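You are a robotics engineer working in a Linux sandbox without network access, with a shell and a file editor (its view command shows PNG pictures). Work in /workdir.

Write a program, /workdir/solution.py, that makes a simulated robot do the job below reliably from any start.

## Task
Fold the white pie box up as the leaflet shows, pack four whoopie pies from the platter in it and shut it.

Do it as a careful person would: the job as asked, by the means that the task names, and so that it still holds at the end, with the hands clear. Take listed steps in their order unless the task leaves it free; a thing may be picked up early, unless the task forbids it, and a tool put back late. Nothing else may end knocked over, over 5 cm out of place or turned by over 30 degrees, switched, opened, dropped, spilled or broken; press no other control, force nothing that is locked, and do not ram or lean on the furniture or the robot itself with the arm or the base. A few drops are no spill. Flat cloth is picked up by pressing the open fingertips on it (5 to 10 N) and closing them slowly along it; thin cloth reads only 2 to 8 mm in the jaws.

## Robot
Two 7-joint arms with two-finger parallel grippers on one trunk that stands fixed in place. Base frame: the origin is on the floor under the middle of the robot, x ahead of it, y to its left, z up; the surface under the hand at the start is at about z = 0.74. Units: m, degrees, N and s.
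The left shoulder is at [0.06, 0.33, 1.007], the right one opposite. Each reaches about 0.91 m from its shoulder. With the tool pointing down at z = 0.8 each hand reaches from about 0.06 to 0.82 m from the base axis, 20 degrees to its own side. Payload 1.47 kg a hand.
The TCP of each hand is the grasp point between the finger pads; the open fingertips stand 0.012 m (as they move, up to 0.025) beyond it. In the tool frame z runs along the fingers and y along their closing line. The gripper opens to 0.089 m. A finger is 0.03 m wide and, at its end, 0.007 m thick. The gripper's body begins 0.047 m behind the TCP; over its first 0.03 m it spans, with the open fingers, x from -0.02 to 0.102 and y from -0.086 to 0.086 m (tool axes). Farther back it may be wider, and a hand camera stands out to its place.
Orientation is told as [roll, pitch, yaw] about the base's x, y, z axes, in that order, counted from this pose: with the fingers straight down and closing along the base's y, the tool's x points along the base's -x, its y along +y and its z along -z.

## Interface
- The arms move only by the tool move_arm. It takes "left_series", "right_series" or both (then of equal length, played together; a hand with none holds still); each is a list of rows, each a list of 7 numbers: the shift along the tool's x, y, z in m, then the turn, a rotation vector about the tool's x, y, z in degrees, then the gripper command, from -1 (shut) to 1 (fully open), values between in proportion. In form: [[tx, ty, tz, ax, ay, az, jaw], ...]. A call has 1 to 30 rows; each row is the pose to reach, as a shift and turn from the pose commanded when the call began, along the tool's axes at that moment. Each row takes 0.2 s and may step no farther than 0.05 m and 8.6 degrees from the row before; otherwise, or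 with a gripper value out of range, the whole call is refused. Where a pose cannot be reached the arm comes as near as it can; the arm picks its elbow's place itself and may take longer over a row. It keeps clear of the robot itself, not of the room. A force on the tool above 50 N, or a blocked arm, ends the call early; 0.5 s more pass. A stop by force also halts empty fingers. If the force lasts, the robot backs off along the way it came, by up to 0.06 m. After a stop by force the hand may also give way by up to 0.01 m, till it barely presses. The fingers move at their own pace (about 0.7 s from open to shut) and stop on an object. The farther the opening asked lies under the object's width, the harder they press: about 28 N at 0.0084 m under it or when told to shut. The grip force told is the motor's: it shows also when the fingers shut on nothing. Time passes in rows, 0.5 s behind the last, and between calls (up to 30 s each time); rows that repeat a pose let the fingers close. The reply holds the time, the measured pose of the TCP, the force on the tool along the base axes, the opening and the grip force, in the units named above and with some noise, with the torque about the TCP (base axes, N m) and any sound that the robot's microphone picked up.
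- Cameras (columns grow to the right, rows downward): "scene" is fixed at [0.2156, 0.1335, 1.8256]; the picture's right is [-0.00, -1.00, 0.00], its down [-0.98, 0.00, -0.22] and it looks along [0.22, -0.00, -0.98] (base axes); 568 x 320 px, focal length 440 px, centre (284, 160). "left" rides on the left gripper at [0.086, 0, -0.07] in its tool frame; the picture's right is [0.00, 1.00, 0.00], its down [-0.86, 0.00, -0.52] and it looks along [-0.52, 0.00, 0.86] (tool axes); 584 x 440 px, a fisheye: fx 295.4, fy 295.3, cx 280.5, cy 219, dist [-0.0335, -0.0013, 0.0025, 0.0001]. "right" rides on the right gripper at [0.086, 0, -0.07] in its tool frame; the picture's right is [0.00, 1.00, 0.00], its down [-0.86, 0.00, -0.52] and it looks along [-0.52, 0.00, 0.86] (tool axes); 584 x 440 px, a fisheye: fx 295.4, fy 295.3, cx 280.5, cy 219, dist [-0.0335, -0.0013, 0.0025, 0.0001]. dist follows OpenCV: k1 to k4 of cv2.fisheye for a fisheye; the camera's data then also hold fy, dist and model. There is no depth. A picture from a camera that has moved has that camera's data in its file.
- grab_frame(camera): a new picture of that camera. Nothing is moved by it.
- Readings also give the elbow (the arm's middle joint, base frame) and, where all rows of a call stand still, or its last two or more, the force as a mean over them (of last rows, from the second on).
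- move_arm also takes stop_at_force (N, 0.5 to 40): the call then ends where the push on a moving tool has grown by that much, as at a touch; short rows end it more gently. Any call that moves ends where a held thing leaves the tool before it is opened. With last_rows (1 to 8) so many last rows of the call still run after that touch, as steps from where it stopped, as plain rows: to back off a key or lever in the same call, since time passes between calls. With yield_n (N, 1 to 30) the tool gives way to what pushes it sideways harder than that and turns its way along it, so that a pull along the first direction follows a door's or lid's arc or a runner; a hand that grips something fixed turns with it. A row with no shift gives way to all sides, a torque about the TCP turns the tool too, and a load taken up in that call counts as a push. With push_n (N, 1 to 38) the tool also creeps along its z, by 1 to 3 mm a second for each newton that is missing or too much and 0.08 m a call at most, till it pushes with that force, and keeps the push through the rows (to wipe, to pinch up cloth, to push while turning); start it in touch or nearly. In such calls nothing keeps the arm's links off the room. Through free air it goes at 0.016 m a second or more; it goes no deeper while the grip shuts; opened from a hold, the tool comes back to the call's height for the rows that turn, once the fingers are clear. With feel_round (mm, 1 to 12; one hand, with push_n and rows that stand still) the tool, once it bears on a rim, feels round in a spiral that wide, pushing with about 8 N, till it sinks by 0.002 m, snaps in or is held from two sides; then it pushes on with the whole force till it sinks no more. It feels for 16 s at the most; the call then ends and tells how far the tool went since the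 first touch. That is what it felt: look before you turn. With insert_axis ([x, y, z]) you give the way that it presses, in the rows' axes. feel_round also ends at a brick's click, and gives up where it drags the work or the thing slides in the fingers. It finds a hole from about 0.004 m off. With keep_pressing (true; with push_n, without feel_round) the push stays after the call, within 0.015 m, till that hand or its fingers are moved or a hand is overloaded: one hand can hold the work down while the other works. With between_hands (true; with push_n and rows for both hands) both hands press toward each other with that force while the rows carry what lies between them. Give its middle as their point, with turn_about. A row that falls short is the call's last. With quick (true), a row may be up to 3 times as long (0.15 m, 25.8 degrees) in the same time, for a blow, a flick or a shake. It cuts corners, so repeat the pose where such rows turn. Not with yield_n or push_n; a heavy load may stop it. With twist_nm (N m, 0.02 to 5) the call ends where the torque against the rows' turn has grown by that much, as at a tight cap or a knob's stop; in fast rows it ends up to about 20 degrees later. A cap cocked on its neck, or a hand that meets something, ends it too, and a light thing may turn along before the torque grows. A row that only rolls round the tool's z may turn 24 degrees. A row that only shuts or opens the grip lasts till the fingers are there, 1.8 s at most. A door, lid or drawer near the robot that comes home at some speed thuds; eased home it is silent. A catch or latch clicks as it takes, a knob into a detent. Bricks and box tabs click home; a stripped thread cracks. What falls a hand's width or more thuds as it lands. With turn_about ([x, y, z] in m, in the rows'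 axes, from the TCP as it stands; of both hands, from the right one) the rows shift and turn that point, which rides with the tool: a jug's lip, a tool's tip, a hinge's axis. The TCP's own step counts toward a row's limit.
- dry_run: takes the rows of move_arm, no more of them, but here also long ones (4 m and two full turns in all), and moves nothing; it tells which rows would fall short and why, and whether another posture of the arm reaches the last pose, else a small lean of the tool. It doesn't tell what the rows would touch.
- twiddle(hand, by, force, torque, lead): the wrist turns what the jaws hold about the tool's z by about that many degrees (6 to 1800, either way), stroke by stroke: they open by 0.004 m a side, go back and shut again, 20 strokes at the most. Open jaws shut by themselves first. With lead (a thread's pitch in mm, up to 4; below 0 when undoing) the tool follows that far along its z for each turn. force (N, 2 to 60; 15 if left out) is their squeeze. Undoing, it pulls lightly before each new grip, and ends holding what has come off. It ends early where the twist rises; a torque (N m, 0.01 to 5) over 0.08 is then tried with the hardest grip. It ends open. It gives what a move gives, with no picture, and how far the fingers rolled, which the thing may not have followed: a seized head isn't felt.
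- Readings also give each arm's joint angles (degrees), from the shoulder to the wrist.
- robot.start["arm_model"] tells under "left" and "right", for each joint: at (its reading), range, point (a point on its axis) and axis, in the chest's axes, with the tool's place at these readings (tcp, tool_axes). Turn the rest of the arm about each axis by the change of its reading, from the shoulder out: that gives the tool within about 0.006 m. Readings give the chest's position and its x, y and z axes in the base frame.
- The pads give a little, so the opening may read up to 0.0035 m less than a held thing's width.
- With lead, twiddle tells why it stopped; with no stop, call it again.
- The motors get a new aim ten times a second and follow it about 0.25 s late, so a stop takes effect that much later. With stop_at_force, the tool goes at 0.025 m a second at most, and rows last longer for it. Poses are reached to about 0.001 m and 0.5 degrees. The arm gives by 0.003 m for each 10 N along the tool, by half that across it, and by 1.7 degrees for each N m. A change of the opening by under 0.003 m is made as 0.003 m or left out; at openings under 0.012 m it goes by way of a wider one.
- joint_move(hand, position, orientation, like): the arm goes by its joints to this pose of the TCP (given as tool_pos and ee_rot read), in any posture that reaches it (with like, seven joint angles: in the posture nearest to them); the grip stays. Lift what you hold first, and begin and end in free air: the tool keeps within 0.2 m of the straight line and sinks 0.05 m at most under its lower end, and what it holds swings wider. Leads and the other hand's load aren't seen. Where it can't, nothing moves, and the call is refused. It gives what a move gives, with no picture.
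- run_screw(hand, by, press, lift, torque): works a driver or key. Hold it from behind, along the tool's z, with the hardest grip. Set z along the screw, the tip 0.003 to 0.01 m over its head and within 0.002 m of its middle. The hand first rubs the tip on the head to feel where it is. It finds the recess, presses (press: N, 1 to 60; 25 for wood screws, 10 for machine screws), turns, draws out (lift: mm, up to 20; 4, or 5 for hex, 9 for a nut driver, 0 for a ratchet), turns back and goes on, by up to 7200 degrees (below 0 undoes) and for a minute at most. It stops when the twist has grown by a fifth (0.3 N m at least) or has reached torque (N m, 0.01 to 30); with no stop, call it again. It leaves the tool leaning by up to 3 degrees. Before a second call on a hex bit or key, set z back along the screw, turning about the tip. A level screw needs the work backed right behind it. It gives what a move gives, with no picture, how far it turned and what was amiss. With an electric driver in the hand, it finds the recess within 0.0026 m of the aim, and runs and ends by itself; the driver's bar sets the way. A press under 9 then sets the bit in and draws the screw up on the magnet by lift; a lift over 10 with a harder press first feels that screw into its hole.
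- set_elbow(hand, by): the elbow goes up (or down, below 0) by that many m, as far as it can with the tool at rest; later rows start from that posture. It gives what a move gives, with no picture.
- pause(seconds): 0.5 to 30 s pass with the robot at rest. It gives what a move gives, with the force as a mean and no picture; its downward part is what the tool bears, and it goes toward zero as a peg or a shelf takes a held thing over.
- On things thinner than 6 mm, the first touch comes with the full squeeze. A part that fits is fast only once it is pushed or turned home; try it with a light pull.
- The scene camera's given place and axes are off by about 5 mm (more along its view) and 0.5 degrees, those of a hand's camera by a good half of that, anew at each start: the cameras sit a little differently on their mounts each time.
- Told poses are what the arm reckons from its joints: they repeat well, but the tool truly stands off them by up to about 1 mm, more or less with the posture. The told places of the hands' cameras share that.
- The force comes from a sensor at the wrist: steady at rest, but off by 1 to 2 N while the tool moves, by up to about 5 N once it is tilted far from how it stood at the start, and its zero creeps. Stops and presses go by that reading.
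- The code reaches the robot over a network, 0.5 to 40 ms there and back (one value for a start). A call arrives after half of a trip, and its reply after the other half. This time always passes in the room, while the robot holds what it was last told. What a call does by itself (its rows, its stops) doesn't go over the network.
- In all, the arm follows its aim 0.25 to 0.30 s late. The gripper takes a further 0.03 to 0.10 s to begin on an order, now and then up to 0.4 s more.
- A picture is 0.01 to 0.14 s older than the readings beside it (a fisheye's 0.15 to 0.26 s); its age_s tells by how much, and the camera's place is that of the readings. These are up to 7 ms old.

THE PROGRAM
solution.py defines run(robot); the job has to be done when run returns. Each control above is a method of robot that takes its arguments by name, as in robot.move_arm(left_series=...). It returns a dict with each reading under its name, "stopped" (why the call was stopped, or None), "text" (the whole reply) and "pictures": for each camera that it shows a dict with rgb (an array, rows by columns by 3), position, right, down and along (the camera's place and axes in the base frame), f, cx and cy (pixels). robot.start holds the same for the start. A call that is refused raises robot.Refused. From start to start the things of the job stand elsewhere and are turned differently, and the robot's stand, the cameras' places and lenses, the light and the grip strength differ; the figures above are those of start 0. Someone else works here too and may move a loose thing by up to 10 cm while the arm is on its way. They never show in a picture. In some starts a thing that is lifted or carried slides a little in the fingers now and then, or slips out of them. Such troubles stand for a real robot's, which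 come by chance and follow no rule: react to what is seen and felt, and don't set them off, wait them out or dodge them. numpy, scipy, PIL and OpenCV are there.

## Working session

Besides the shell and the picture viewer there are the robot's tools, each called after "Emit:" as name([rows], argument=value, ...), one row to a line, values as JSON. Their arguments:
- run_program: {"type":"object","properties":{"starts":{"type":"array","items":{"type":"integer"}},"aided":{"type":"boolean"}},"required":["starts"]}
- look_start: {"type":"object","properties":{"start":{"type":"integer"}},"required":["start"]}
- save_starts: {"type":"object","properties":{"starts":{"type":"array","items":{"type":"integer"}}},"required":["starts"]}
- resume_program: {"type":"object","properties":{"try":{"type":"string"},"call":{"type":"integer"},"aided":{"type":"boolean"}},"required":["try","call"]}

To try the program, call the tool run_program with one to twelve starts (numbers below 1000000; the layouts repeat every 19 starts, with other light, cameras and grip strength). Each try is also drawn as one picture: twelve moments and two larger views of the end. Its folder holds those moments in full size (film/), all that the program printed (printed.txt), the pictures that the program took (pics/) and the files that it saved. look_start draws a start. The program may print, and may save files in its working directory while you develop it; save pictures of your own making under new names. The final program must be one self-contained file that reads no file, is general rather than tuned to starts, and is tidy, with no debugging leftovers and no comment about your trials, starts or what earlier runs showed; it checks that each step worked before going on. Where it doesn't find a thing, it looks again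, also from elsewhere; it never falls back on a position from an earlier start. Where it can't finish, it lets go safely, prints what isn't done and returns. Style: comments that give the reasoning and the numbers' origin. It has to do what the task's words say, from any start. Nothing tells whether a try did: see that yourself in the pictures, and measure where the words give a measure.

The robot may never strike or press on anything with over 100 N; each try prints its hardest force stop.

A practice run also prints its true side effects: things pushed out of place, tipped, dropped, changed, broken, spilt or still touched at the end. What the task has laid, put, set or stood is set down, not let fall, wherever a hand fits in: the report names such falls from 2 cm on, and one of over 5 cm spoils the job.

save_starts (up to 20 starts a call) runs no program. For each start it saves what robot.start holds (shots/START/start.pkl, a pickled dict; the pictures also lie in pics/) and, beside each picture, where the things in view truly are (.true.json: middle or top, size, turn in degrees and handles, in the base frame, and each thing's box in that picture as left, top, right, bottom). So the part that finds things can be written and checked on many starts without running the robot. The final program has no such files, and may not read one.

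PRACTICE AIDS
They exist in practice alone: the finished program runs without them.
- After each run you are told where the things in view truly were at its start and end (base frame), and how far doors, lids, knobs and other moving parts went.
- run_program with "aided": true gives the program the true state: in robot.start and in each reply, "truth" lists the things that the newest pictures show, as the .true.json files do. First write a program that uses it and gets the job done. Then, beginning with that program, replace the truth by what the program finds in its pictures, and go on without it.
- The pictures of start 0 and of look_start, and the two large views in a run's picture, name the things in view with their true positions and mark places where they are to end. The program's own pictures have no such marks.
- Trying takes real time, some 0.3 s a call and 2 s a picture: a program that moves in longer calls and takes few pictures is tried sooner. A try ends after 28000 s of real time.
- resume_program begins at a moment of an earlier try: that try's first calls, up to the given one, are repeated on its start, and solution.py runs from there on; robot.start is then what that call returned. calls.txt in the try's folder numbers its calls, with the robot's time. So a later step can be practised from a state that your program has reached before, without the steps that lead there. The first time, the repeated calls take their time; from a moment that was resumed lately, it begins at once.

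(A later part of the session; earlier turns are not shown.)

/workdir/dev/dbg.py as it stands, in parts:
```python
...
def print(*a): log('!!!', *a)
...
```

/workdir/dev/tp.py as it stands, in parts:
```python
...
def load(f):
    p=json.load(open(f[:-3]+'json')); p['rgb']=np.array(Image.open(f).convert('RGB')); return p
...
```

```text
truly, parts that move: white pie box right side turns from 90 (shut) to 0 (open) degrees: 0 at the start, 0 to 141.9 on the way, 89.3 at the end; white pie box right front ear turns from 90 (shut) to 0 (open) degrees: -0 at the start, -15.8 to 145.7 on the way, 89.6 at the end; white pie box right back ear turns from 90 (shut) to 0 (open) degrees: 0 at the start, -15.7 to 148.8 on the way, 89.6 at the end; white pie box front wall turns from 90 (shut) to 0 (open) degrees: -0 at the start, -0 to 90.7 on the way, 89.5 at the end; white pie box back wall turns from 90 (shut) to 0 (open) degrees: -0 at the start, -0.4 to 90.5 on the way, 87.5 at the end; white pie box wall top turns from 90 (shut) to 0 (open) degrees: -0 at the start, -0 to 97.9 on the way, 84.8 at the end; white pie box inner wall turns from 90 (shut) to 0 (open) degrees: 0 at the start, 0 to 109 on the way, 94.3 at the end; white pie box left side turns from 90 (shut) to 0 (open) degrees: 0 at the start, 0 to 141.8 on the way, 89.3 at the end
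While trying to fold the back ears in: the box does not seem to be where it was seen.
While trying to fold the flap in: the box does not seem to be where it was seen.
The box is folded, holds four pies and is shut.

start 45: the program ran to its end; ended at 632 s after 385 calls; force stops 0; side effects: none; picture: runs/052_start45/film.png
truly, at the start (base frame, m): white pie box middle [0.48, 0.09, 0.741], turned -9.0 degrees; whoopie pie middle [0.526, -0.239, 0.766], turned 172.0 degrees; white pie box inside top [0.481, 0.092, 0.743], turned -9.0 degrees; whoopie pie middle [0.536, -0.364, 0.766], turned 32.0 degrees; whoopie pie middle [0.469, -0.311, 0.766], turned -38.0 degrees; whoopie pie middle [0.593, -0.292, 0.766], turned 102.0 degrees; platter middle [0.531, -0.301, 0.746], turned -38.0 degrees; white pie box left front ear middle [0.345, -0.012, 0.741], turned to -0.0 degrees (shut 90.0, open 0.0); white pie box left side middle [0.365, 0.109, 0.741], turned to 0.0 degrees (shut 90.0, open 0.0); white pie box front wall middle [0.461, -0.03, 0.741], turned to -0.0 degrees (shut 90.0, open 0.0); white pie box wall top middle [0.456, -0.059, 0.741], turned to -0.0 degrees (shut 90.0, open 0.0); white pie box inner wall middle [0.452, -0.087, 0.741], turned to 0.0 degrees (shut 90.0, open 0.0); white pie box left back ear middle [0.384, 0.229, 0.741], turned to 0.0 degrees (shut 90.0, open 0.0); white pie box back wall middle [0.499, 0.211, 0.741], turned to -0.0 degrees (shut 90.0, open 0.0); white pie box right front ear middle [0.577, -0.049, 0.741], turned to -0.0 degrees (shut 90.0, open 0.0); white pie box right side middle [0.596, 0.072, 0.741], turned to 0.0 degrees (shut 90.0, open 0.0)
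truly, at the end (base frame, m): white pie box middle [0.425, 0.123, 0.741], turned 0.0 degrees; white pie box inside top [0.425, 0.125, 0.743], turned 0.0 degrees; white pie box wall top middle [0.424, 0.03, 0.793], turned to 85.5 degrees (shut 90.0, open 0.0); white pie box lid middle [0.425, 0.13, 0.792], turned to 92.5 degrees (shut 90.0, open 0.0); white pie box lid flap middle [0.424, 0.038, 0.771], turned to 87.2 degrees (shut 90.0, open 0.0); white pie box inner wall middle [0.424, 0.034, 0.768], turned to 93.7 degrees (shut 90.0, open 0.0); white pie box front wall middle [0.424, 0.026, 0.767], turned to 89.5 degrees (shut 90.0, open 0.0); white pie box left front ear middle [0.362, 0.03, 0.767], turned to 89.6 degrees (shut 90.0, open 0.0); white pie box back wall middle [0.426, 0.221, 0.767], turned to 87.5 degrees (shut 90.0, open 0.0); white pie box left back ear middle [0.362, 0.217, 0.767], turned to 89.6 degrees (shut 90.0, open 0.0); white pie box right lid wing middle [0.512, 0.126, 0.772], turned to 90.4 degrees (shut 90.0, open 0.0); white pie box left lid wing middle [0.338, 0.128, 0.772], turned to 91.4 degrees (shut 90.0, open 0.0); white pie box right side middle [0.517, 0.123, 0.767], turned to 89.3 degrees (shut 90.0, open 0.0); white pie box left side middle [0.333, 0.124, 0.767], turned to 89.3 degrees (shut 90.0, open 0.0); leaflet middle [0.817, 0.109, 0.873], turned -95.0 degrees; platter middle [0.531, -0.301, 0.746], turned -38.0 degrees
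truly, parts that move: white pie box left front ear turns from 90 (shut) to 0 (open) degrees: -0 at the start, -16.6 to 145.7 on the way, 89.6 at the end; white pie box left side turns from 90 (shut) to 0 (open) degrees: 0 at the start, 0 to 142.2 on the way, 89.3 at the end; white pie box front wall turns from 90 (shut) to 0 (open) degrees: -0 at the start, -0 to 90.6 on the way, 89.5 at the end; white pie box wall top turns from 90 (shut) to 0 (open) degrees: -0 at the start, -0 to 97.7 on the way, 85.5 at the end; white pie box inner wall turns from 90 (shut) to 0 (open) degrees: 0 at the start, 0 to 109.5 on the way, 93.7 at the end; white pie box left back ear turns from 90 (shut) to 0 (open) degrees: 0 at the start, -16.5 to 149.4 on the way, 89.6 at the end; white pie box back wall turns from 90 (shut) to 0 (open) degrees: -0 at the start, -0.5 to 90.5 on the way, 87.5 at the end; white pie box right front ear turns from 90 (shut) to 0 (open) degrees: -0 at the start, -15.8 to 143.5 on the way, 89.6 at the end
The box is folded, holds four pies and is shut.

start 46: the program ran to its end; ended at 617 s after 383 calls; force stops 0; side effects: none; picture: runs/052_start46/film.png
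truly, at the start (base frame, m): white pie box middle [0.417, 0.252, 0.741], turned 23.0 degrees; whoopie pie middle [0.575, -0.182, 0.766], turned 21.0 degrees; white pie box inside top [0.416, 0.253, 0.743], turned 23.0 degrees; whoopie pie middle [0.494, -0.138, 0.766], turned -49.0 degrees; whoopie pie middle [0.616, -0.106, 0.766], turned 91.0 degrees; whoopie pie middle [0.535, -0.062, 0.766], turned -119.0 degrees; platter middle [0.555, -0.122, 0.746], turned -119.0 degrees; white pie box front wall middle [0.465, 0.139, 0.741], turned to -0.0 degrees (shut 90.0, open 0.0); white pie box wall top middle [0.476, 0.113, 0.741], turned to -0.0 degrees (shut 90.0, open 0.0); white pie box left side middle [0.309, 0.206, 0.741], turned to 0.0 degrees (shut 90.0, open 0.0); white pie box left front ear middle [0.357, 0.093, 0.741], turned to -0.0 degrees (shut 90.0, open 0.0); white pie box inner wall middle [0.487, 0.086, 0.741], turned to 0.0 degrees (shut 90.0, open 0.0); white pie box right side middle [0.525, 0.297, 0.741], turned to 0.0 degrees (shut 90.0, open 0.0); white pie box right front ear middle [0.573, 0.185, 0.741], turned to -0.0 degrees (shut 90.0, open 0.0); white pie box back wall middle [0.369, 0.364, 0.741], turned to -0.0 degrees (shut 90.0, open 0.0); white pie box left back ear middle [0.262, 0.318, 0.741], turned to 0.0 degrees (shut 90.0, open 0.0)
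truly, at the end (base frame, m): white pie box middle [0.421, 0.122, 0.741], turned 0.0 degrees; white pie box inside top [0.421, 0.124, 0.743], turned 0.0 degrees; white pie box wall top middle [0.421, 0.029, 0.793], turned to 85.7 degrees (shut 90.0, open 0.0); white pie box lid middle [0.421, 0.129, 0.792], turned to 92.8 degrees (shut 90.0, open 0.0); white pie box lid flap middle [0.421, 0.037, 0.77], turned to 86.9 degrees (shut 90.0, open 0.0); white pie box inner wall middle [0.421, 0.033, 0.768], turned to 93.5 degrees (shut 90.0, open 0.0); white pie box front wall middle [0.421, 0.025, 0.767], turned to 89.4 degrees (shut 90.0, open 0.0); white pie box left front ear middle [0.359, 0.029, 0.767], turned to 89.6 degrees (shut 90.0, open 0.0); white pie box back wall middle [0.42, 0.22, 0.767], turned to 87.6 degrees (shut 90.0, open 0.0); white pie box left back ear middle [0.357, 0.215, 0.767], turned to 89.6 degrees (shut 90.0, open 0.0); white pie box left lid wing middle [0.335, 0.126, 0.772], turned to 92.6 degrees (shut 90.0, open 0.0); white pie box right lid wing middle [0.508, 0.126, 0.772], turned to 90.2 degrees (shut 90.0, open 0.0); white pie box right side middle [0.513, 0.123, 0.767], turned to 89.3 degrees (shut 90.0, open 0.0); white pie box left side middle [0.329, 0.122, 0.767], turned to 89.3 degrees (shut 90.0, open 0.0); platter middle [0.555, -0.122, 0.746], turned -119.0 degrees; leaflet middle [0.763, 0.341, 0.873], turned -74.0 degrees
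truly, parts that move: white pie box front wall turns from 90 (shut) to 0 (open) degrees: -0 at the start, -0 to 90.6 on the way, 89.4 at the end; white pie box wall top turns from 90 (shut) to 0 (open) degrees: -0 at the start, -0 to 97.3 on the way, 85.7 at the end; white pie box left side turns from 90 (shut) to 0 (open) degrees: 0 at the start, 0 to 141.6 on the way, 89.3 at the end; white pie box left front ear turns from 90 (shut) to 0 (open) degrees: -0 at the start, -14.7 to 146.6 on the way, 89.6 at the end; white pie box inner wall turns from 90 (shut) to 0 (open) degrees: 0 at the start, 0 to 109 on the way, 93.5 at the end; white pie box right side turns from 90 (shut) to 0 (open) degrees: 0 at the start, 0 to 141.5 on the way, 89.3 at the end; white pie box right front ear turns from 90 (shut) to 0 (open) degrees: -0 at the start, -14.4 to 143.9 on the way, 89.6 at the end; white pie box back wall turns from 90 (shut) to 0 (open) degrees: -0 at the start, -0.2 to 90.5 on the way, 87.6 at the end
The box is folded, holds four pies and is shut.

start 47: the program ran to its end; ended at 614 s after 385 calls; force stops 0; side effects: none; picture: runs/052_start47/film.png
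truly, at the start (base frame, m): white pie box middle [0.414, 0.171, 0.741], turned -3.0 degrees; whoopie pie middle [0.495, -0.088, 0.766], turned -125.0 degrees; white pie box inside top [0.414, 0.173, 0.743], turned -3.0 degrees; whoopie pie middle [0.586, -0.08, 0.766], turned 165.0 degrees; whoopie pie middle [0.594, -0.165, 0.766], turned 95.0 degrees; whoopie pie middle [0.502, -0.173, 0.766], turned -55.0 degrees; white pie box right side middle [0.531, 0.165, 0.741], turned to 0.0 degrees (shut 90.0, open 0.0); white pie box right back ear middle [0.537, 0.287, 0.741], turned to 0.0 degrees (shut 90.0, open 0.0); white pie box back wall middle [0.42, 0.293, 0.741], turned to -0.0 degrees (shut 90.0, open 0.0); white pie box right front ear middle [0.524, 0.043, 0.741], turned to -0.0 degrees (shut 90.0, open 0.0); white pie box front wall middle [0.407, 0.049, 0.741], turned to -0.0 degrees (shut 90.0, open 0.0); leaflet middle [0.731, 0.342, 0.873], turned -93.0 degrees; white pie box wall top middle [0.405, 0.02, 0.741], turned to -0.0 degrees (shut 90.0, open 0.0); white pie box left side middle [0.297, 0.178, 0.741], turned to 0.0 degrees (shut 90.0, open 0.0); white pie box right lid wing middle [0.534, 0.408, 0.741], turned to 0.0 degrees (shut 90.0, open 0.0); white pie box inner wall middle [0.404, -0.008, 0.741], turned to 0.0 degrees (shut 90.0, open 0.0)
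truly, at the end (base frame, m): white pie box middle [0.422, 0.123, 0.741], turned -1.0 degrees; white pie box inside top [0.422, 0.125, 0.743], turned -1.0 degrees; white pie box wall top middle [0.421, 0.029, 0.793], turned to 86.7 degrees (shut 90.0, open 0.0); white pie box lid middle [0.422, 0.13, 0.792], turned to 92.7 degrees (shut 90.0, open 0.0); white pie box lid flap middle [0.421, 0.038, 0.771], turned to 87.0 degrees (shut 90.0, open 0.0); white pie box inner wall middle [0.421, 0.033, 0.768], turned to 92.5 degrees (shut 90.0, open 0.0); white pie box front wall middle [0.421, 0.026, 0.767], turned to 89.4 degrees (shut 90.0, open 0.0); white pie box left front ear middle [0.359, 0.03, 0.767], turned to 89.6 degrees (shut 90.0, open 0.0); white pie box back wall middle [0.423, 0.221, 0.767], turned to 87.5 degrees (shut 90.0, open 0.0); white pie box left back ear middle [0.36, 0.217, 0.767], turned to 89.6 degrees (shut 90.0, open 0.0); white pie box right lid wing middle [0.509, 0.126, 0.772], turned to 90.6 degrees (shut 90.0, open 0.0); white pie box left lid wing middle [0.336, 0.127, 0.772], turned to 91.3 degrees (shut 90.0, open 0.0); white pie box right side middle [0.514, 0.122, 0.767], turned to 89.3 degrees (shut 90.0, open 0.0); white pie box left side middle [0.331, 0.124, 0.767], turned to 89.3 degrees (shut 90.0, open 0.0); platter middle [0.544, -0.127, 0.746], turned 95.0 degrees; leaflet middle [0.731, 0.342, 0.873], turned -93.0 degrees
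truly, parts that move: white pie box right side turns from 90 (shut) to 0 (open) degrees: 0 at the start, 0 to 141.5 on the way, 89.3 at the end; white pie box right back ear turns from 90 (shut) to 0 (open) degrees: 0 at the start, -14.3 to 149.8 on the way, 89.6 at the end; white pie box back wall turns from 90 (shut) to 0 (open) degrees: -0 at the start, -0 to 90.5 on the way, 87.5 at the end; white pie box right front ear turns from 90 (shut) to 0 (open) degrees: -0 at the start, -14.3 to 143.8 on the way, 89.6 at the end; white pie box front wall turns from 90 (shut) to 0 (open) degrees: -0 at the start, -0 to 90.6 on the way, 89.4 at the end; white pie box wall top turns from 90 (shut) to 0 (open) degrees: -0 at the start, -0 to 96.7 on the way, 86.7 at the end; white pie box left side turns from 90 (shut) to 0 (open) degrees: 0 at the start, 0 to 142.1 on the way, 89.3 at the end; white pie box right lid wing turns from 90 (shut) to 0 (open) degrees: 0 at the start, 0 to 162.2 on the way, 90.6 at the end
The box is folded, holds four pies and is shut.

start 48: the program ran to its end; ended at 634 s after 389 calls; force stops 0; side effects: none; picture: runs/052_start48/film.png
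truly, at the start (base frame, m): white pie box middle [0.45, 0.097, 0.741], turned -14.0 degrees; whoopie pie middle [0.411, -0.298, 0.766], turned -46.0 degrees; white pie box inside top [0.451, 0.098, 0.743], turned -14.0 degrees; whoopie pie middle [0.449, -0.22, 0.766], turned -116.0 degrees; whoopie pie middle [0.532, -0.261, 0.766], turned 94.0 degrees; whoopie pie middle [0.494, -0.338, 0.766], turned 24.0 degrees; platter middle [0.472, -0.279, 0.746], turned -116.0 degrees; white pie box front wall middle [0.421, -0.022, 0.741], turned to -0.0 degrees (shut 90.0, open 0.0); white pie box wall top middle [0.414, -0.05, 0.741], turned to -0.0 degrees (shut 90.0, open 0.0); white pie box left front ear middle [0.307, 0.006, 0.741], turned to -0.0 degrees (shut 90.0, open 0.0); white pie box left side middle [0.337, 0.125, 0.741], turned to 0.0 degrees (shut 90.0, open 0.0); white pie box inner wall middle [0.407, -0.078, 0.741], turned to 0.0 degrees (shut 90.0, open 0.0); white pie box right front ear middle [0.535, -0.05, 0.741], turned to -0.0 degrees (shut 90.0, open 0.0); white pie box right side middle [0.564, 0.068, 0.741], turned to 0.0 degrees (shut 90.0, open 0.0); white pie box back wall middle [0.48, 0.215, 0.741], turned to -0.0 degrees (shut 90.0, open 0.0); white pie box left back ear middle [0.366, 0.243, 0.741], turned to 0.0 degrees (shut 90.0, open 0.0)
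truly, at the end (base frame, m): white pie box middle [0.431, 0.125, 0.741], turned -1.0 degrees; white pie box inside top [0.431, 0.126, 0.743], turned -1.0 degrees; white pie box wall top middle [0.429, 0.031, 0.793], turned to 86.2 degrees (shut 90.0, open 0.0); white pie box lid middle [0.431, 0.132, 0.792], turned to 93.0 degrees (shut 90.0, open 0.0); white pie box lid flap middle [0.429, 0.04, 0.77], turned to 86.7 degrees (shut 90.0, open 0.0); white pie box inner wall middle [0.429, 0.035, 0.768], turned to 93.0 degrees (shut 90.0, open 0.0); white pie box front wall middle [0.429, 0.028, 0.767], turned to 89.4 degrees (shut 90.0, open 0.0); white pie box left front ear middle [0.367, 0.032, 0.767], turned to 89.6 degrees (shut 90.0, open 0.0); white pie box back wall middle [0.432, 0.222, 0.767], turned to 87.6 degrees (shut 90.0, open 0.0); white pie box left back ear middle [0.369, 0.219, 0.767], turned to 89.6 degrees (shut 90.0, open 0.0); white pie box right lid wing middle [0.518, 0.127, 0.771], turned to 89.7 degrees (shut 90.0, open 0.0); white pie box left lid wing middle [0.344, 0.13, 0.771], turned to 92.0 degrees (shut 90.0, open 0.0); white pie box right side middle [0.522, 0.123, 0.767], turned to 89.3 degrees (shut 90.0, open 0.0); white pie box left side middle [0.339, 0.126, 0.767], turned to 89.3 degrees (shut 90.0, open 0.0); leaflet middle [0.747, 0.13, 0.873], turned -97.0 degrees; platter middle [0.472, -0.279, 0.746], turned -116.0 degrees
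truly, parts that move: white pie box front wall turns from 90 (shut) to 0 (open) degrees: -0 at the start, -0 to 90.6 on the way, 89.4 at the end; white pie box wall top turns from 90 (shut) to 0 (open) degrees: -0 at the start, -0 to 97.1 on the way, 86.2 at the end; white pie box left front ear turns from 90 (shut) to 0 (open) degrees: -0 at the start, -17.2 to 143 on the way, 89.6 at the end; white pie box left side turns from 90 (shut) to 0 (open) degrees: 0 at the start, 0 to 142.4 on the way, 89.3 at the end; white pie box inner wall turns from 90 (shut) to 0 (open) degrees: 0 at the start, 0 to 109 on the way, 93 at the end; white pie box right front ear turns from 90 (shut) to 0 (open) degrees: -0 at the start, -13.3 to 145.7 on the way, 89.6 at the end; white pie box right side turns from 90 (shut) to 0 (open) degrees: 0 at the start, 0 to 141 on the way, 89.3 at the end; white pie box back wall turns from 90 (shut) to 0 (open) degrees: -0 at the start, -0.1 to 90.5 on the way, 87.6 at the end
While trying to fold the front ears in: the box does not seem to be where it was seen.
The box is folded, holds four pies and is shut.

start 49: the program ran to its end; ended at 637 s after 386 calls; force stops 0; side effects: none; picture: runs/052_start49/film.png
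truly, at the start (base frame, m): white pie box middle [0.404, 0.21, 0.741], turned -22.0 degrees; whoopie pie middle [0.545, -0.138, 0.766], turned -129.0 degrees; white pie box inside top [0.405, 0.212, 0.743], turned -22.0 degrees; whoopie pie middle [0.563, -0.263, 0.766], turned 11.0 degrees; whoopie pie middle [0.491, -0.206, 0.766], turned -59.0 degrees; whoopie pie middle [0.617, -0.196, 0.766], turned 81.0 degrees; white pie box right side middle [0.512, 0.166, 0.741], turned to 0.0 degrees (shut 90.0, open 0.0); white pie box right front ear middle [0.466, 0.053, 0.741], turned to -0.0 degrees (shut 90.0, open 0.0); platter middle [0.554, -0.201, 0.746], turned -129.0 degrees; white pie box front wall middle [0.358, 0.097, 0.741], turned to -0.0 degrees (shut 90.0, open 0.0); white pie box wall top middle [0.347, 0.07, 0.741], turned to -0.0 degrees (shut 90.0, open 0.0); white pie box right back ear middle [0.558, 0.279, 0.741], turned to 0.0 degrees (shut 90.0, open 0.0); white pie box inner wall middle [0.336, 0.044, 0.741], turned to 0.0 degrees (shut 90.0, open 0.0); white pie box back wall middle [0.45, 0.324, 0.741], turned to -0.0 degrees (shut 90.0, open 0.0); white pie box left side middle [0.295, 0.254, 0.741], turned to 0.0 degrees (shut 90.0, open 0.0); white pie box left front ear middle [0.249, 0.141, 0.741], turned to -0.0 degrees (shut 90.0, open 0.0)
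truly, at the end (base frame, m): white pie box middle [0.431, 0.125, 0.741], turned -1.0 degrees; white pie box inside top [0.431, 0.127, 0.743], turned -1.0 degrees; white pie box wall top middle [0.43, 0.031, 0.793], turned to 86.8 degrees (shut 90.0, open 0.0); white pie box lid middle [0.431, 0.132, 0.791], turned to 93.1 degrees (shut 90.0, open 0.0); white pie box lid flap middle [0.43, 0.04, 0.769], turned to 86.7 degrees (shut 90.0, open 0.0); white pie box inner wall middle [0.43, 0.035, 0.768], turned to 92.4 degrees (shut 90.0, open 0.0); white pie box front wall middle [0.43, 0.028, 0.767], turned to 89.4 degrees (shut 90.0, open 0.0); white pie box left front ear middle [0.368, 0.032, 0.767], turned to 89.6 degrees (shut 90.0, open 0.0); white pie box back wall middle [0.432, 0.222, 0.767], turned to 87.6 degrees (shut 90.0, open 0.0); white pie box left back ear middle [0.369, 0.219, 0.767], turned to 89.6 degrees (shut 90.0, open 0.0); white pie box right lid wing middle [0.518, 0.128, 0.771], turned to 90.0 degrees (shut 90.0, open 0.0); white pie box left lid wing middle [0.345, 0.129, 0.771], turned to 91.5 degrees (shut 90.0, open 0.0); white pie box right side middle [0.523, 0.124, 0.767], turned to 89.4 degrees (shut 90.0, open 0.0); white pie box left side middle [0.339, 0.126, 0.767], turned to 89.4 degrees (shut 90.0, open 0.0); platter middle [0.554, -0.201, 0.746], turned -129.0 degrees; leaflet middle [0.794, 0.196, 0.873], turned -101.0 degrees
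truly, parts that move: white pie box right side turns from 90 (shut) to 0 (open) degrees: 0 at the start, 0 to 142.1 on the way, 89.4 at the end; white pie box right front ear turns from 90 (shut) to 0 (open) degrees: -0 at the start, -16.3 to 144.7 on the way, 89.6 at the end; white pie box front wall turns from 90 (shut) to 0 (open) degrees: -0 at the start, -0 to 90.6 on the way, 89.4 at the end; white pie box wall top turns from 90 (shut) to 0 (open) degrees: -0 at the start, -0 to 97.3 on the way, 86.8 at the end; white pie box right back ear turns from 90 (shut) to 0 (open) degrees: 0 at the start, -16.2 to 148.3 on the way, 89.5 at the end; white pie box inner wall turns from 90 (shut) to 0 (open) degrees: 0 at the start, 0 to 109.3 on the way, 92.4 at the end; white pie box back wall turns from 90 (shut) to 0 (open) degrees: -0 at the start, -0.2 to 90.5 on the way, 87.6 at the end; white pie box left side turns from 90 (shut) to 0 (open) degrees: 0 at the start, 0 to 141.7 on the way, 89.4 at the end
The box is folded, holds four pies and is shut.

start 50: the program ran to its end; ended at 627 s after 380 calls; force stops 0; side effects: none; picture: runs/052_start50/film.png
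truly, at the start (base frame, m): white pie box middle [0.414, 0.116, 0.741], turned -30.0 degrees; whoopie pie middle [0.462, -0.196, 0.766], turned 172.0 degrees; white pie box inside top [0.415, 0.117, 0.743], turned -30.0 degrees; whoopie pie middle [0.389, -0.241, 0.766], turned -118.0 degrees; whoopie pie middle [0.437, -0.319, 0.766], turned 32.0 degrees; whoopie pie middle [0.51, -0.274, 0.766], turned 102.0 degrees; white pie box right side middle [0.516, 0.057, 0.741], turned to 0.0 degrees (shut 90.0, open 0.0); white pie box right front ear middle [0.454, -0.049, 0.741], turned to -0.0 degrees (shut 90.0, open 0.0); white pie box front wall middle [0.353, 0.01, 0.741], turned to -0.0 degrees (shut 90.0, open 0.0); white pie box wall top middle [0.338, -0.015, 0.741], turned to -0.0 degrees (shut 90.0, open 0.0); white pie box inner wall middle [0.324, -0.039, 0.741], turned to 0.0 degrees (shut 90.0, open 0.0); white pie box right back ear middle [0.577, 0.162, 0.741], turned to 0.0 degrees (shut 90.0, open 0.0); white pie box back wall middle [0.476, 0.222, 0.741], turned to -0.0 degrees (shut 90.0, open 0.0); white pie box left side middle [0.313, 0.175, 0.741], turned to 0.0 degrees (shut 90.0, open 0.0); white pie box left front ear middle [0.252, 0.069, 0.741], turned to -0.0 degrees (shut 90.0, open 0.0); leaflet middle [0.755, 0.149, 0.873], turned -101.0 degrees
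truly, at the end (base frame, m): white pie box middle [0.423, 0.124, 0.741], turned 0.0 degrees; white pie box inside top [0.423, 0.126, 0.743], turned 0.0 degrees; white pie box wall top middle [0.423, 0.03, 0.793], turned to 88.7 degrees (shut 90.0, open 0.0); white pie box lid middle [0.423, 0.131, 0.792], turned to 92.8 degrees (shut 90.0, open 0.0); white pie box lid flap middle [0.423, 0.039, 0.77], turned to 86.9 degrees (shut 90.0, open 0.0); white pie box inner wall middle [0.423, 0.034, 0.768], turned to 90.5 degrees (shut 90.0, open 0.0); white pie box front wall middle [0.423, 0.027, 0.767], turned to 89.4 degrees (shut 90.0, open 0.0); white pie box left front ear middle [0.361, 0.03, 0.767], turned to 89.6 degrees (shut 90.0, open 0.0); white pie box back wall middle [0.422, 0.222, 0.767], turned to 87.5 degrees (shut 90.0, open 0.0); white pie box left back ear middle [0.359, 0.217, 0.767], turned to 89.5 degrees (shut 90.0, open 0.0); white pie box left lid wing middle [0.336, 0.127, 0.772], turned to 90.9 degrees (shut 90.0, open 0.0); white pie box right lid wing middle [0.51, 0.128, 0.772], turned to 90.1 degrees (shut 90.0, open 0.0); white pie box right side middle [0.514, 0.124, 0.767], turned to 89.3 degrees (shut 90.0, open 0.0); white pie box left side middle [0.331, 0.123, 0.767], turned to 89.3 degrees (shut 90.0, open 0.0); leaflet middle [0.755, 0.149, 0.873], turned -101.0 degrees; platter middle [0.449, -0.258, 0.746], turned 32.0 degrees
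truly, parts that move: white pie box right side turns from 90 (shut) to 0 (open) degrees: 0 at the start, 0 to 141.4 on the way, 89.3 at the end; white pie box right front ear turns from 90 (shut) to 0 (open) degrees: -0 at the start, -14.2 to 144 on the way, 89.6 at the end; white pie box front wall turns from 90 (shut) to 0 (open) degrees: -0 at the start, -0 to 90.6 on the way, 89.4 at the end; white pie box wall top turns from 90 (shut) to 0 (open) degrees: -0 at the start, -0 to 97.5 on the way, 88.7 at the end; white pie box inner wall turns from 90 (shut) to 0 (open) degrees: 0 at the start, 0 to 109.5 on the way, 90.5 at the end; white pie box right back ear turns from 90 (shut) to 0 (open) degrees: 0 at the start, -14.2 to 149.1 on the way, 89.5 at the end; white pie box back wall turns from 90 (shut) to 0 (open) degrees: -0 at the start, -0.1 to 90.5 on the way, 87.5 at the end; white pie box left side turns from 90 (shut) to 0 (open) degrees: 0 at the start, 0 to 141.9 on the way, 89.3 at the end
The box is folded, holds four pies and is shut.

start 51: the program ran to its end; ended at 613 s after 381 calls; force stops 0; side effects: none; picture: runs/052_start51/film.png
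truly, at the start (base frame, m): white pie box middle [0.492, 0.208, 0.741], turned 20.0 degrees; whoopie pie middle [0.457, -0.228, 0.766], turned -22.0 degrees; white pie box inside top [0.491, 0.209, 0.743], turned 20.0 degrees; whoopie pie middle [0.549, -0.232, 0.766], turned 48.0 degrees; whoopie pie middle [0.461, -0.143, 0.766], turned -92.0 degrees; whoopie pie middle [0.553, -0.146, 0.766], turned 118.0 degrees; platter middle [0.505, -0.187, 0.746], turned -92.0 degrees; white pie box left side middle [0.382, 0.167, 0.741], turned to 0.0 degrees (shut 90.0, open 0.0); white pie box left back ear middle [0.34, 0.281, 0.741], turned to 0.0 degrees (shut 90.0, open 0.0); white pie box back wall middle [0.449, 0.322, 0.741], turned to -0.0 degrees (shut 90.0, open 0.0); white pie box left front ear middle [0.424, 0.052, 0.741], turned to -0.0 degrees (shut 90.0, open 0.0); white pie box front wall middle [0.534, 0.093, 0.741], turned to -0.0 degrees (shut 90.0, open 0.0); white pie box inner wall middle [0.554, 0.039, 0.741], turned to 0.0 degrees (shut 90.0, open 0.0); white pie box wall top middle [0.544, 0.066, 0.741], turned to -0.0 degrees (shut 90.0, open 0.0); white pie box right side middle [0.601, 0.248, 0.741], turned to 0.0 degrees (shut 90.0, open 0.0); white pie box right back ear middle [0.559, 0.362, 0.741], turned to 0.0 degrees (shut 90.0, open 0.0)
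truly, at the end (base frame, m): white pie box middle [0.424, 0.126, 0.741], turned 0.0 degrees; white pie box inside top [0.424, 0.128, 0.743], turned 0.0 degrees; white pie box wall top middle [0.423, 0.033, 0.793], turned to 85.7 degrees (shut 90.0, open 0.0); white pie box lid middle [0.424, 0.133, 0.792], turned to 92.6 degrees (shut 90.0, open 0.0); white pie box lid flap middle [0.423, 0.041, 0.771], turned to 87.1 degrees (shut 90.0, open 0.0); white pie box inner wall middle [0.423, 0.036, 0.768], turned to 93.4 degrees (shut 90.0, open 0.0); white pie box front wall middle [0.423, 0.029, 0.767], turned to 89.4 degrees (shut 90.0, open 0.0); white pie box left front ear middle [0.361, 0.033, 0.767], turned to 89.6 degrees (shut 90.0, open 0.0); white pie box back wall middle [0.425, 0.224, 0.767], turned to 87.5 degrees (shut 90.0, open 0.0); white pie box left back ear middle [0.362, 0.22, 0.767], turned to 89.6 degrees (shut 90.0, open 0.0); white pie box right lid wing middle [0.511, 0.129, 0.772], turned to 90.3 degrees (shut 90.0, open 0.0); white pie box left lid wing middle [0.337, 0.13, 0.772], turned to 91.1 degrees (shut 90.0, open 0.0); white pie box right side middle [0.516, 0.125, 0.767], turned to 89.3 degrees (shut 90.0, open 0.0); white pie box left side middle [0.332, 0.127, 0.767], turned to 89.3 degrees (shut 90.0, open 0.0); platter middle [0.505, -0.187, 0.746], turned -92.0 degrees; leaflet middle [0.81, 0.233, 0.873], turned -88.0 degrees
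truly, parts that move: white pie box left side turns from 90 (shut) to 0 (open) degrees: 0 at the start, 0 to 142 on the way, 89.3 at the end; white pie box left back ear turns from 90 (shut) to 0 (open) degrees: 0 at the start, -16 to 150.6 on the way, 89.6 at the end; white pie box back wall turns from 90 (shut) to 0 (open) degrees: -0 at the start, -0.6 to 90.5 on the way, 87.5 at the end; white pie box left front ear turns from 90 (shut) to 0 (open) degrees: -0 at the start, -16.1 to 143.5 on the way, 89.6 at the end; white pie box front wall turns from 90 (shut) to 0 (open) degrees: -0 at the start, -0 to 90.5 on the way, 89.4 at the end; white pie box inner wall turns from 90 (shut) to 0 (open) degrees: 0 at the start, 0 to 109.5 on the way, 93.4 at the end; white pie box wall top turns from 90 (shut) to 0 (open) degrees: -0 at the start, -0 to 97 on the way, 85.7 at the end; white pie box right side turns from 90 (shut) to 0 (open) degrees: 0 at the start, 0 to 141.4 on the way, 89.3 at the end
The box is folded, holds four pies and is shut.
```

```bash
cd /workdir; cat src/*.py | cmp - solution.py && echo same; cp solution.py /tmp/v/solution_052.py; ls runs/052_start42; ls runs/052_start42/pics | grep png | tr '\n' ' '; echo; ls runs/052_start46/pics | grep png | tr '\n' ' '; echo; cat mont.py; head -5 runs/052_start42/calls.txt | cut -c1-200
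```

```text
same
calls.txt
film
film.png
pics
printed.txt
solution.py
000_left.png 000_right.png 000_scene.png 006_left.png 007_right.png 012_left.png 013_right.png 016_left.png 026_left.png 027_right.png 029_right.png 054_left.png 055_right.png 057_left.png 082_left.png 083_right.png 086_left.png 105_left.png 106_right.png 109_right.png 128_left.png 129_right.png 132_left.png 181_left.png 182_right.png 184_right.png 193_left.png 194_right.png 196_right.png 199_left.png 200_right.png 210_left.png 211_right.png 213_right.png 222_left.png 223_right.png 225_right.png 233_left.png 234_right.png 236_right.png 254_left.png 255_right.png 257_right.png 266_left.png 267_right.png 269_right.png 278_left.png 279_right.png 284_left.png 306_left.png 307_right.png 309_left.png 330_left.png 331_right.png 336_left.png 353_left.png 354_right.png 358_right.png 376_left.png 377_right.png 380_right.png 395_left.png 396_right.png 399_right.png 414_left.png 415_right.png 418_right.png 433_left.png 434_right.png 437_right.png 451_left.png 452_right.png 456_right.png 488_left.png 489_right.png 
000_left.png 000_right.png 000_scene.png 006_left.png 007_right.png 012_left.png 013_right.png 016_left.png 025_left.png 026_right.png 029_right.png 054_left.png 055_right.png 057_left.png 082_left.png 083_right.png 086_left.png 105_left.png 106_right.png 109_right.png 128_left.png 129_right.png 132_left.png 183_left.png 184_right.png 186_right.png 195_left.png 196_right.png 198_right.png 216_left.png 217_right.png 221_left.png 243_left.png 244_right.png 246_left.png 268_left.png 269_right.png 274_left.png 291_left.png 292_right.png 296_right.png 315_left.png 316_right.png 319_right.png 334_left.png 335_right.png 338_right.png 353_left.png 354_right.png 357_right.png 372_left.png 373_right.png 376_right.png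 391_left.png 392_right.png 396_right.png 428_left.png 429_right.png 
import sys,glob
from PIL import Image,ImageDraw
def mont(fs,out,cols=3,rot=True,scale=1.0):
    ims=[Image.open(f).convert('RGB') for f in fs]
    ims=[im.rotate(180) if (rot and 'scene' not in f and 'film' not in f) else im for im,f in zip(ims,fs)]
    ims=[im.resize((int(im.width*scale),int(im.height*scale)),Image.LANCZOS) for im in ims]
    W=max(i.width for i in ims);H=max(i.height for i in ims)
    M=Image.new('RGB',(W*cols,H*((len(ims)+cols-1)//cols)))
    for i,(im,f) in enumerate(zip(ims,fs)):
        ImageDraw.Draw(im).text((3,3),f.split('/')[-1],fill=(255,255,0))
        M.paste(im,((i%cols)*W,(i//cols)*H))
    M.save(out)
if __name__=='__main__':
    mont(sys.argv[3:],sys.argv[1],int(sys.argv[2]))
1 1.4 s joint_move
2 2.9 s joint_move
3 5.6 s move_arm
4 7.2 s move_arm
5 7.2 s grab_frame
```

```bash
cd /workdir && cat > dev/ends.py <<'E'
# for each try: the last look before the lid is shut, and the last look of all
import sys,glob
from PIL import Image,ImageDraw
out=sys.argv[1]; dirs=sys.argv[2:]
W,H=350,264
M=Image.new('RGB',(W*4,H*((len(dirs)+1)//2)))
for i,d in enumerate(dirs):
    fs=sorted(glob.glob(d+'/pics/*_right.png'))
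    for j,f in enumerate((fs[-3],fs[-1])):
        im=Image.open(f).convert('RGB').crop((60,20,524,370)).resize((W,H),Image.LANCZOS)
        ImageDraw.Draw(im).text((3,3),d.split('_')[-1]+' '+f.split('/')[-1],fill=(255,255,0))
        M.paste(im,(((i%2)*2+j)*W,(i//2)*H))
M.save(out)
E
python dev/ends.py /tmp/v/ends052.png runs/052_start*; python mont.py /tmp/v/s42.png 4 runs/052_start42/pics/{182,184,194,196,200,211,213,223,225,234,255,279}_right.png
```

```text
(no output)
```

View /tmp/v/ends052.png

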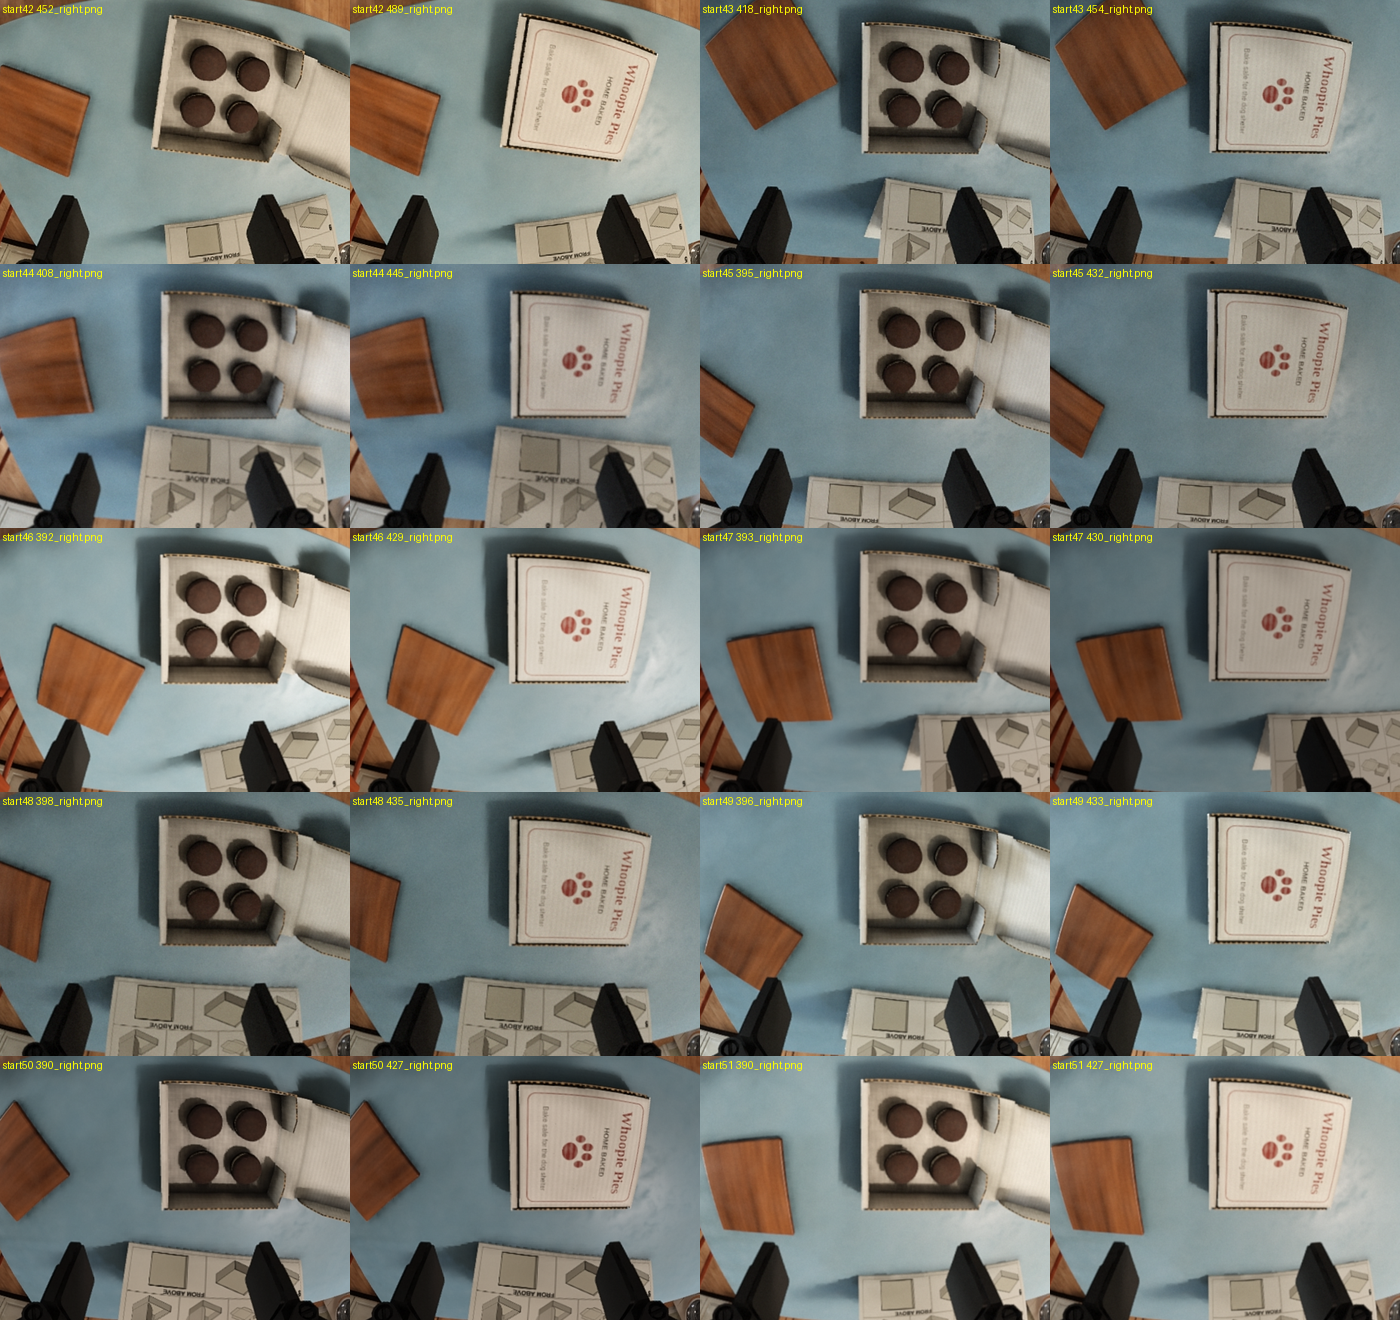

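View /tmp/v/s42.png

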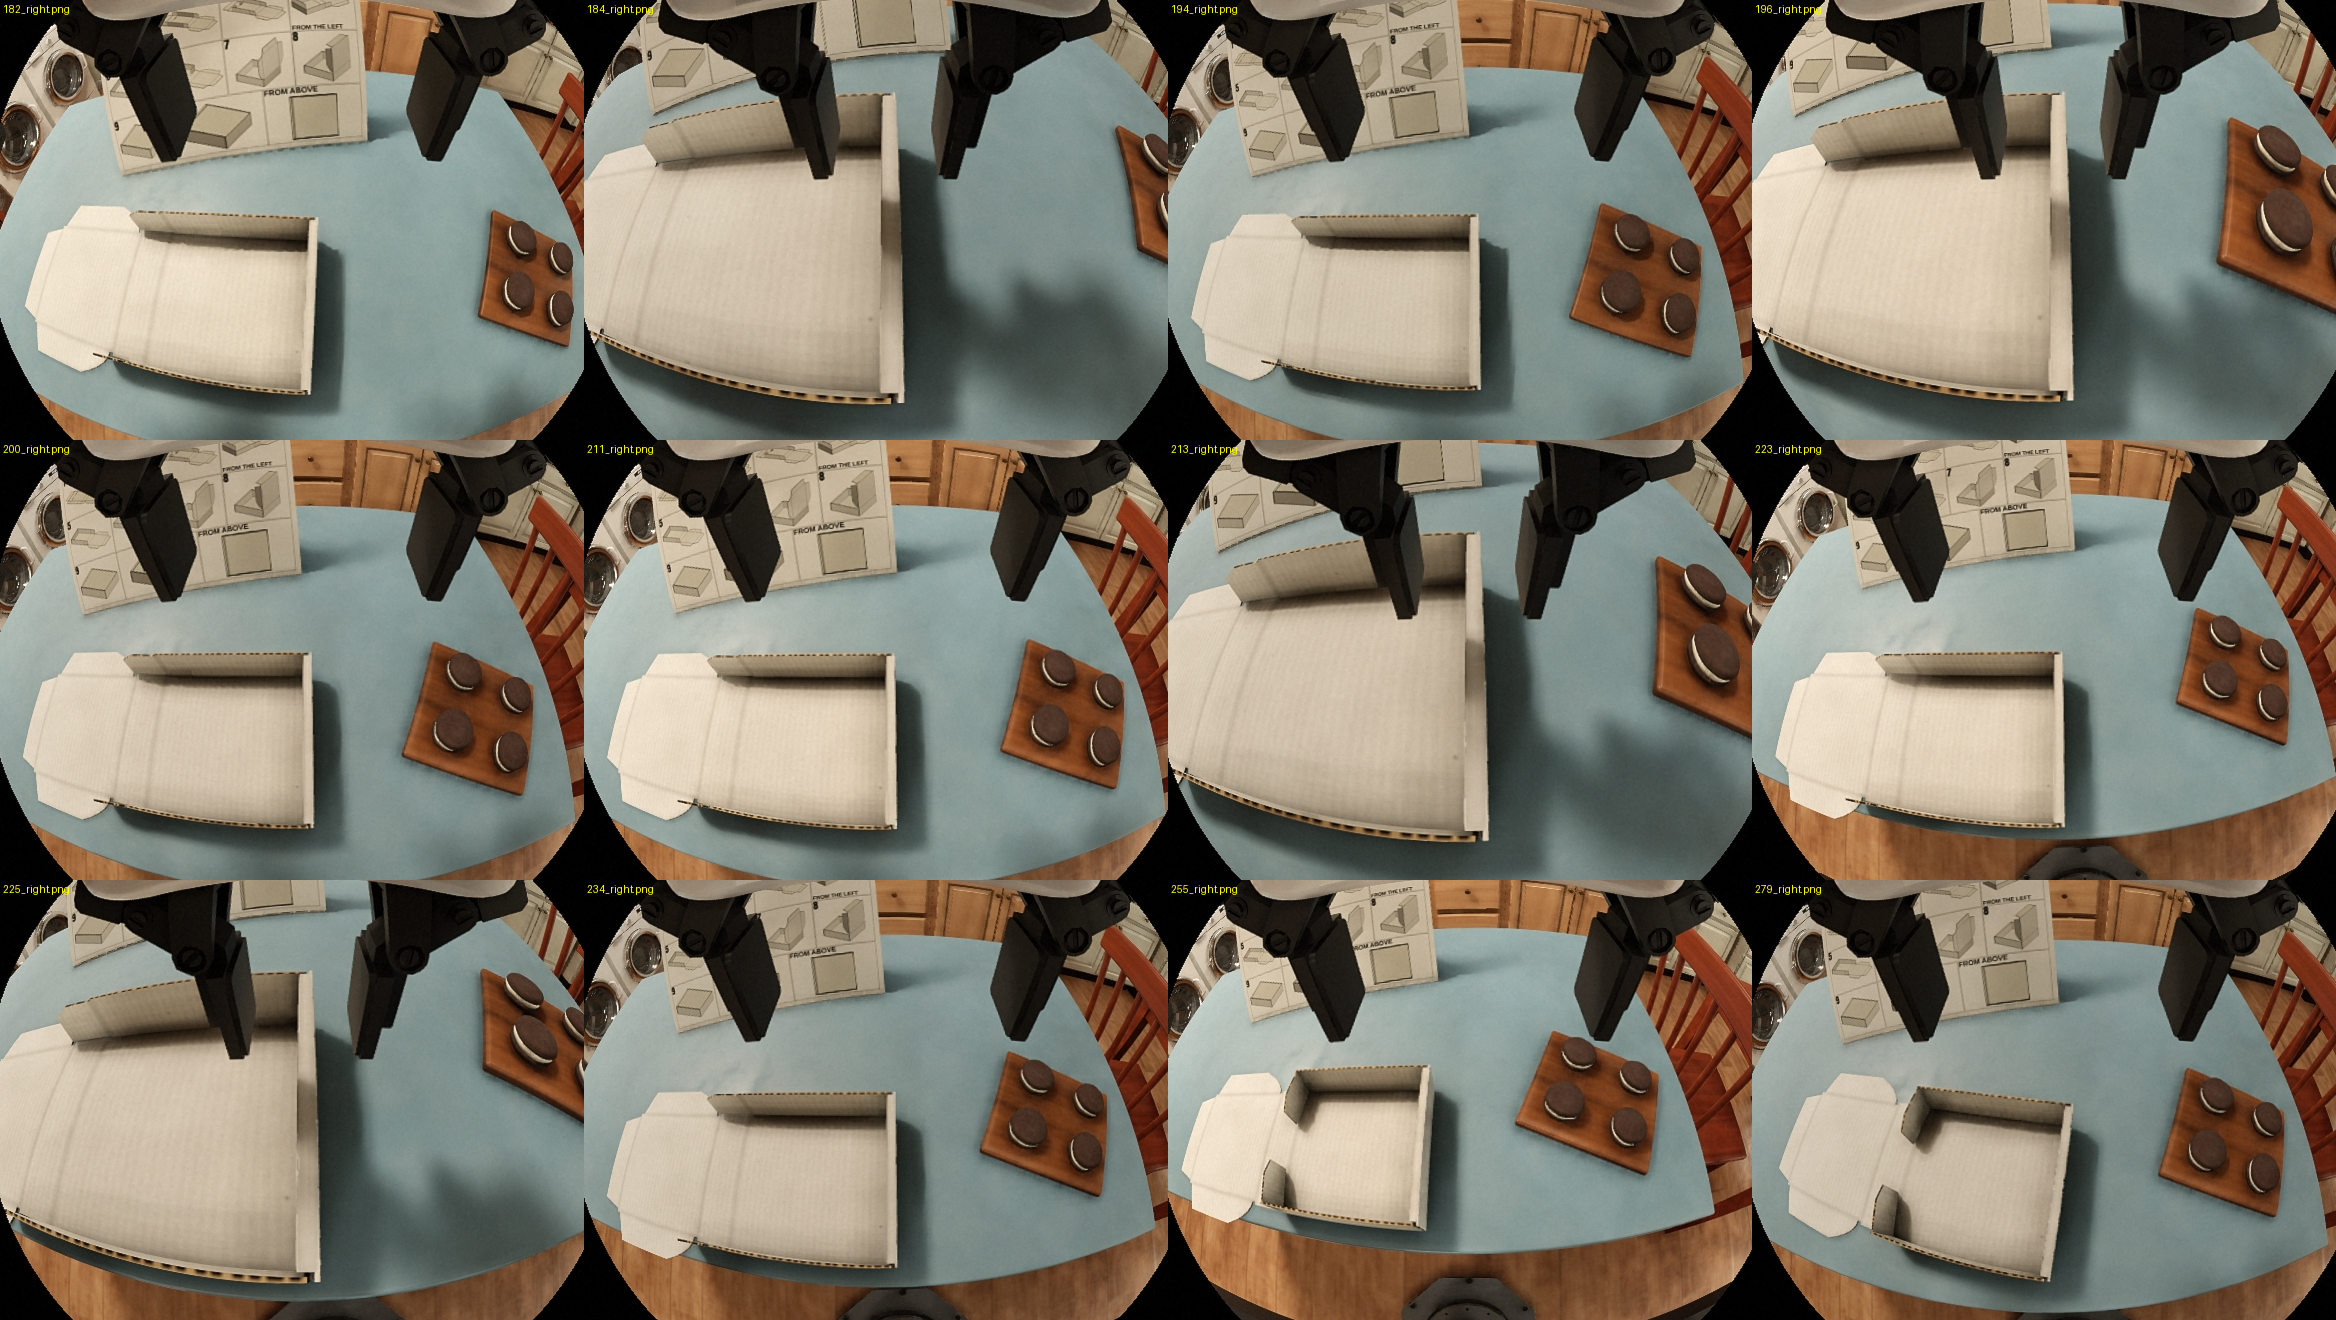

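```bash
cd /workdir && ls; ls /tmp/v | head -80; ls dev; cat runs/052_start42/pics/194_right.json | head -50 2>/dev/null | tr -d '\n ' | cut -c1-700
```

```text
__pycache__
dev
last.sh
mont.py
pics
runs
shots
show.sh
solution.py
src
start0
tools.py
a.png
b.png
c1.py
c2.py
ends052.png
final.py
fp.py
k.py
m.png
o.py
p1.py
p2.py
p3.py
p4.py
p5.py
p6.py
pie.py
s42.png
solution_052.py
src_035
src_036
src_042
src_047
src_051
t.py
aided.py
dbg.py
e1.py
e2.py
e3.py
ends.py
g1.py
g2.py
g3.py
g4.py
kin.py
lib0.py
lib1.py
r.py
r0.py
reach.py
reach2.py
s1.py
s2.py
tp.py
tv.py
{"position":[0.3869,0.0381,1.0762],"right":[0.0024,1.0,0.0062],"down":[0.85,-0.0053,0.5268],"along":[0.5268,0.0039,-0.85],"f":295.4,"cx":280.5,"cy":219.0,"fy":295.3,"dist":[-0.0335,-0.0013,0.0025,0.0001],"model":"fisheye","age_s":0.261}
```

```bash
cd /workdir && python - <<'E'
import json,glob,numpy as np,cv2
from PIL import Image
import solution as S
# rectify the leaflet from the survey pictures of some tries
outs=[]
for d,c,yaw in (('runs/052_start42',(816,265,873),-82),('runs/052_start45',(817,109,873),-95)):
    for f in sorted(glob.glob(d+'/pics/0[01]*_*.png')):
        if 'scene' in f: continue
        print(f, json.load(open(f[:-3]+'json'))['position'])
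E
ls pics | head -30; ls runs | head -20
```

```text
runs/052_start42/pics/000_left.png [0.3373, 0.1888, 1.1345]
runs/052_start42/pics/000_right.png [0.3505, -0.1561, 1.0849]
runs/052_start42/pics/006_left.png [0.3296, 0.2811, 1.0775]
runs/052_start42/pics/007_right.png [0.3144, 0.0593, 1.0767]
runs/052_start42/pics/012_left.png [0.5165, 0.3923, 1.0771]
runs/052_start42/pics/013_right.png [0.5168, 0.1197, 1.0764]
runs/052_start42/pics/016_left.png [0.4473, 0.3691, 0.9144]
runs/052_start45/pics/000_left.png [0.3018, 0.037, 1.1252]
runs/052_start45/pics/000_right.png [0.3283, -0.3114, 1.105]
runs/052_start45/pics/006_left.png [0.3286, 0.2797, 1.0778]
runs/052_start45/pics/007_right.png [0.3134, 0.0614, 1.0765]
runs/052_start45/pics/012_left.png [0.515, 0.3903, 1.0773]
runs/052_start45/pics/013_right.png [0.5167, 0.1212, 1.0763]
runs/052_start45/pics/016_left.png [0.4419, 0.2478, 0.9149]
002_start0
003_start0
004_start0
005_start0
006_start0
007_start0
008_start0
009_start0
010_start0
011_start0
012_start0
013_start0
014_start0
015_start0
016_start0
017_start0
018_start0
019_start0
020_start0
021_start0
```

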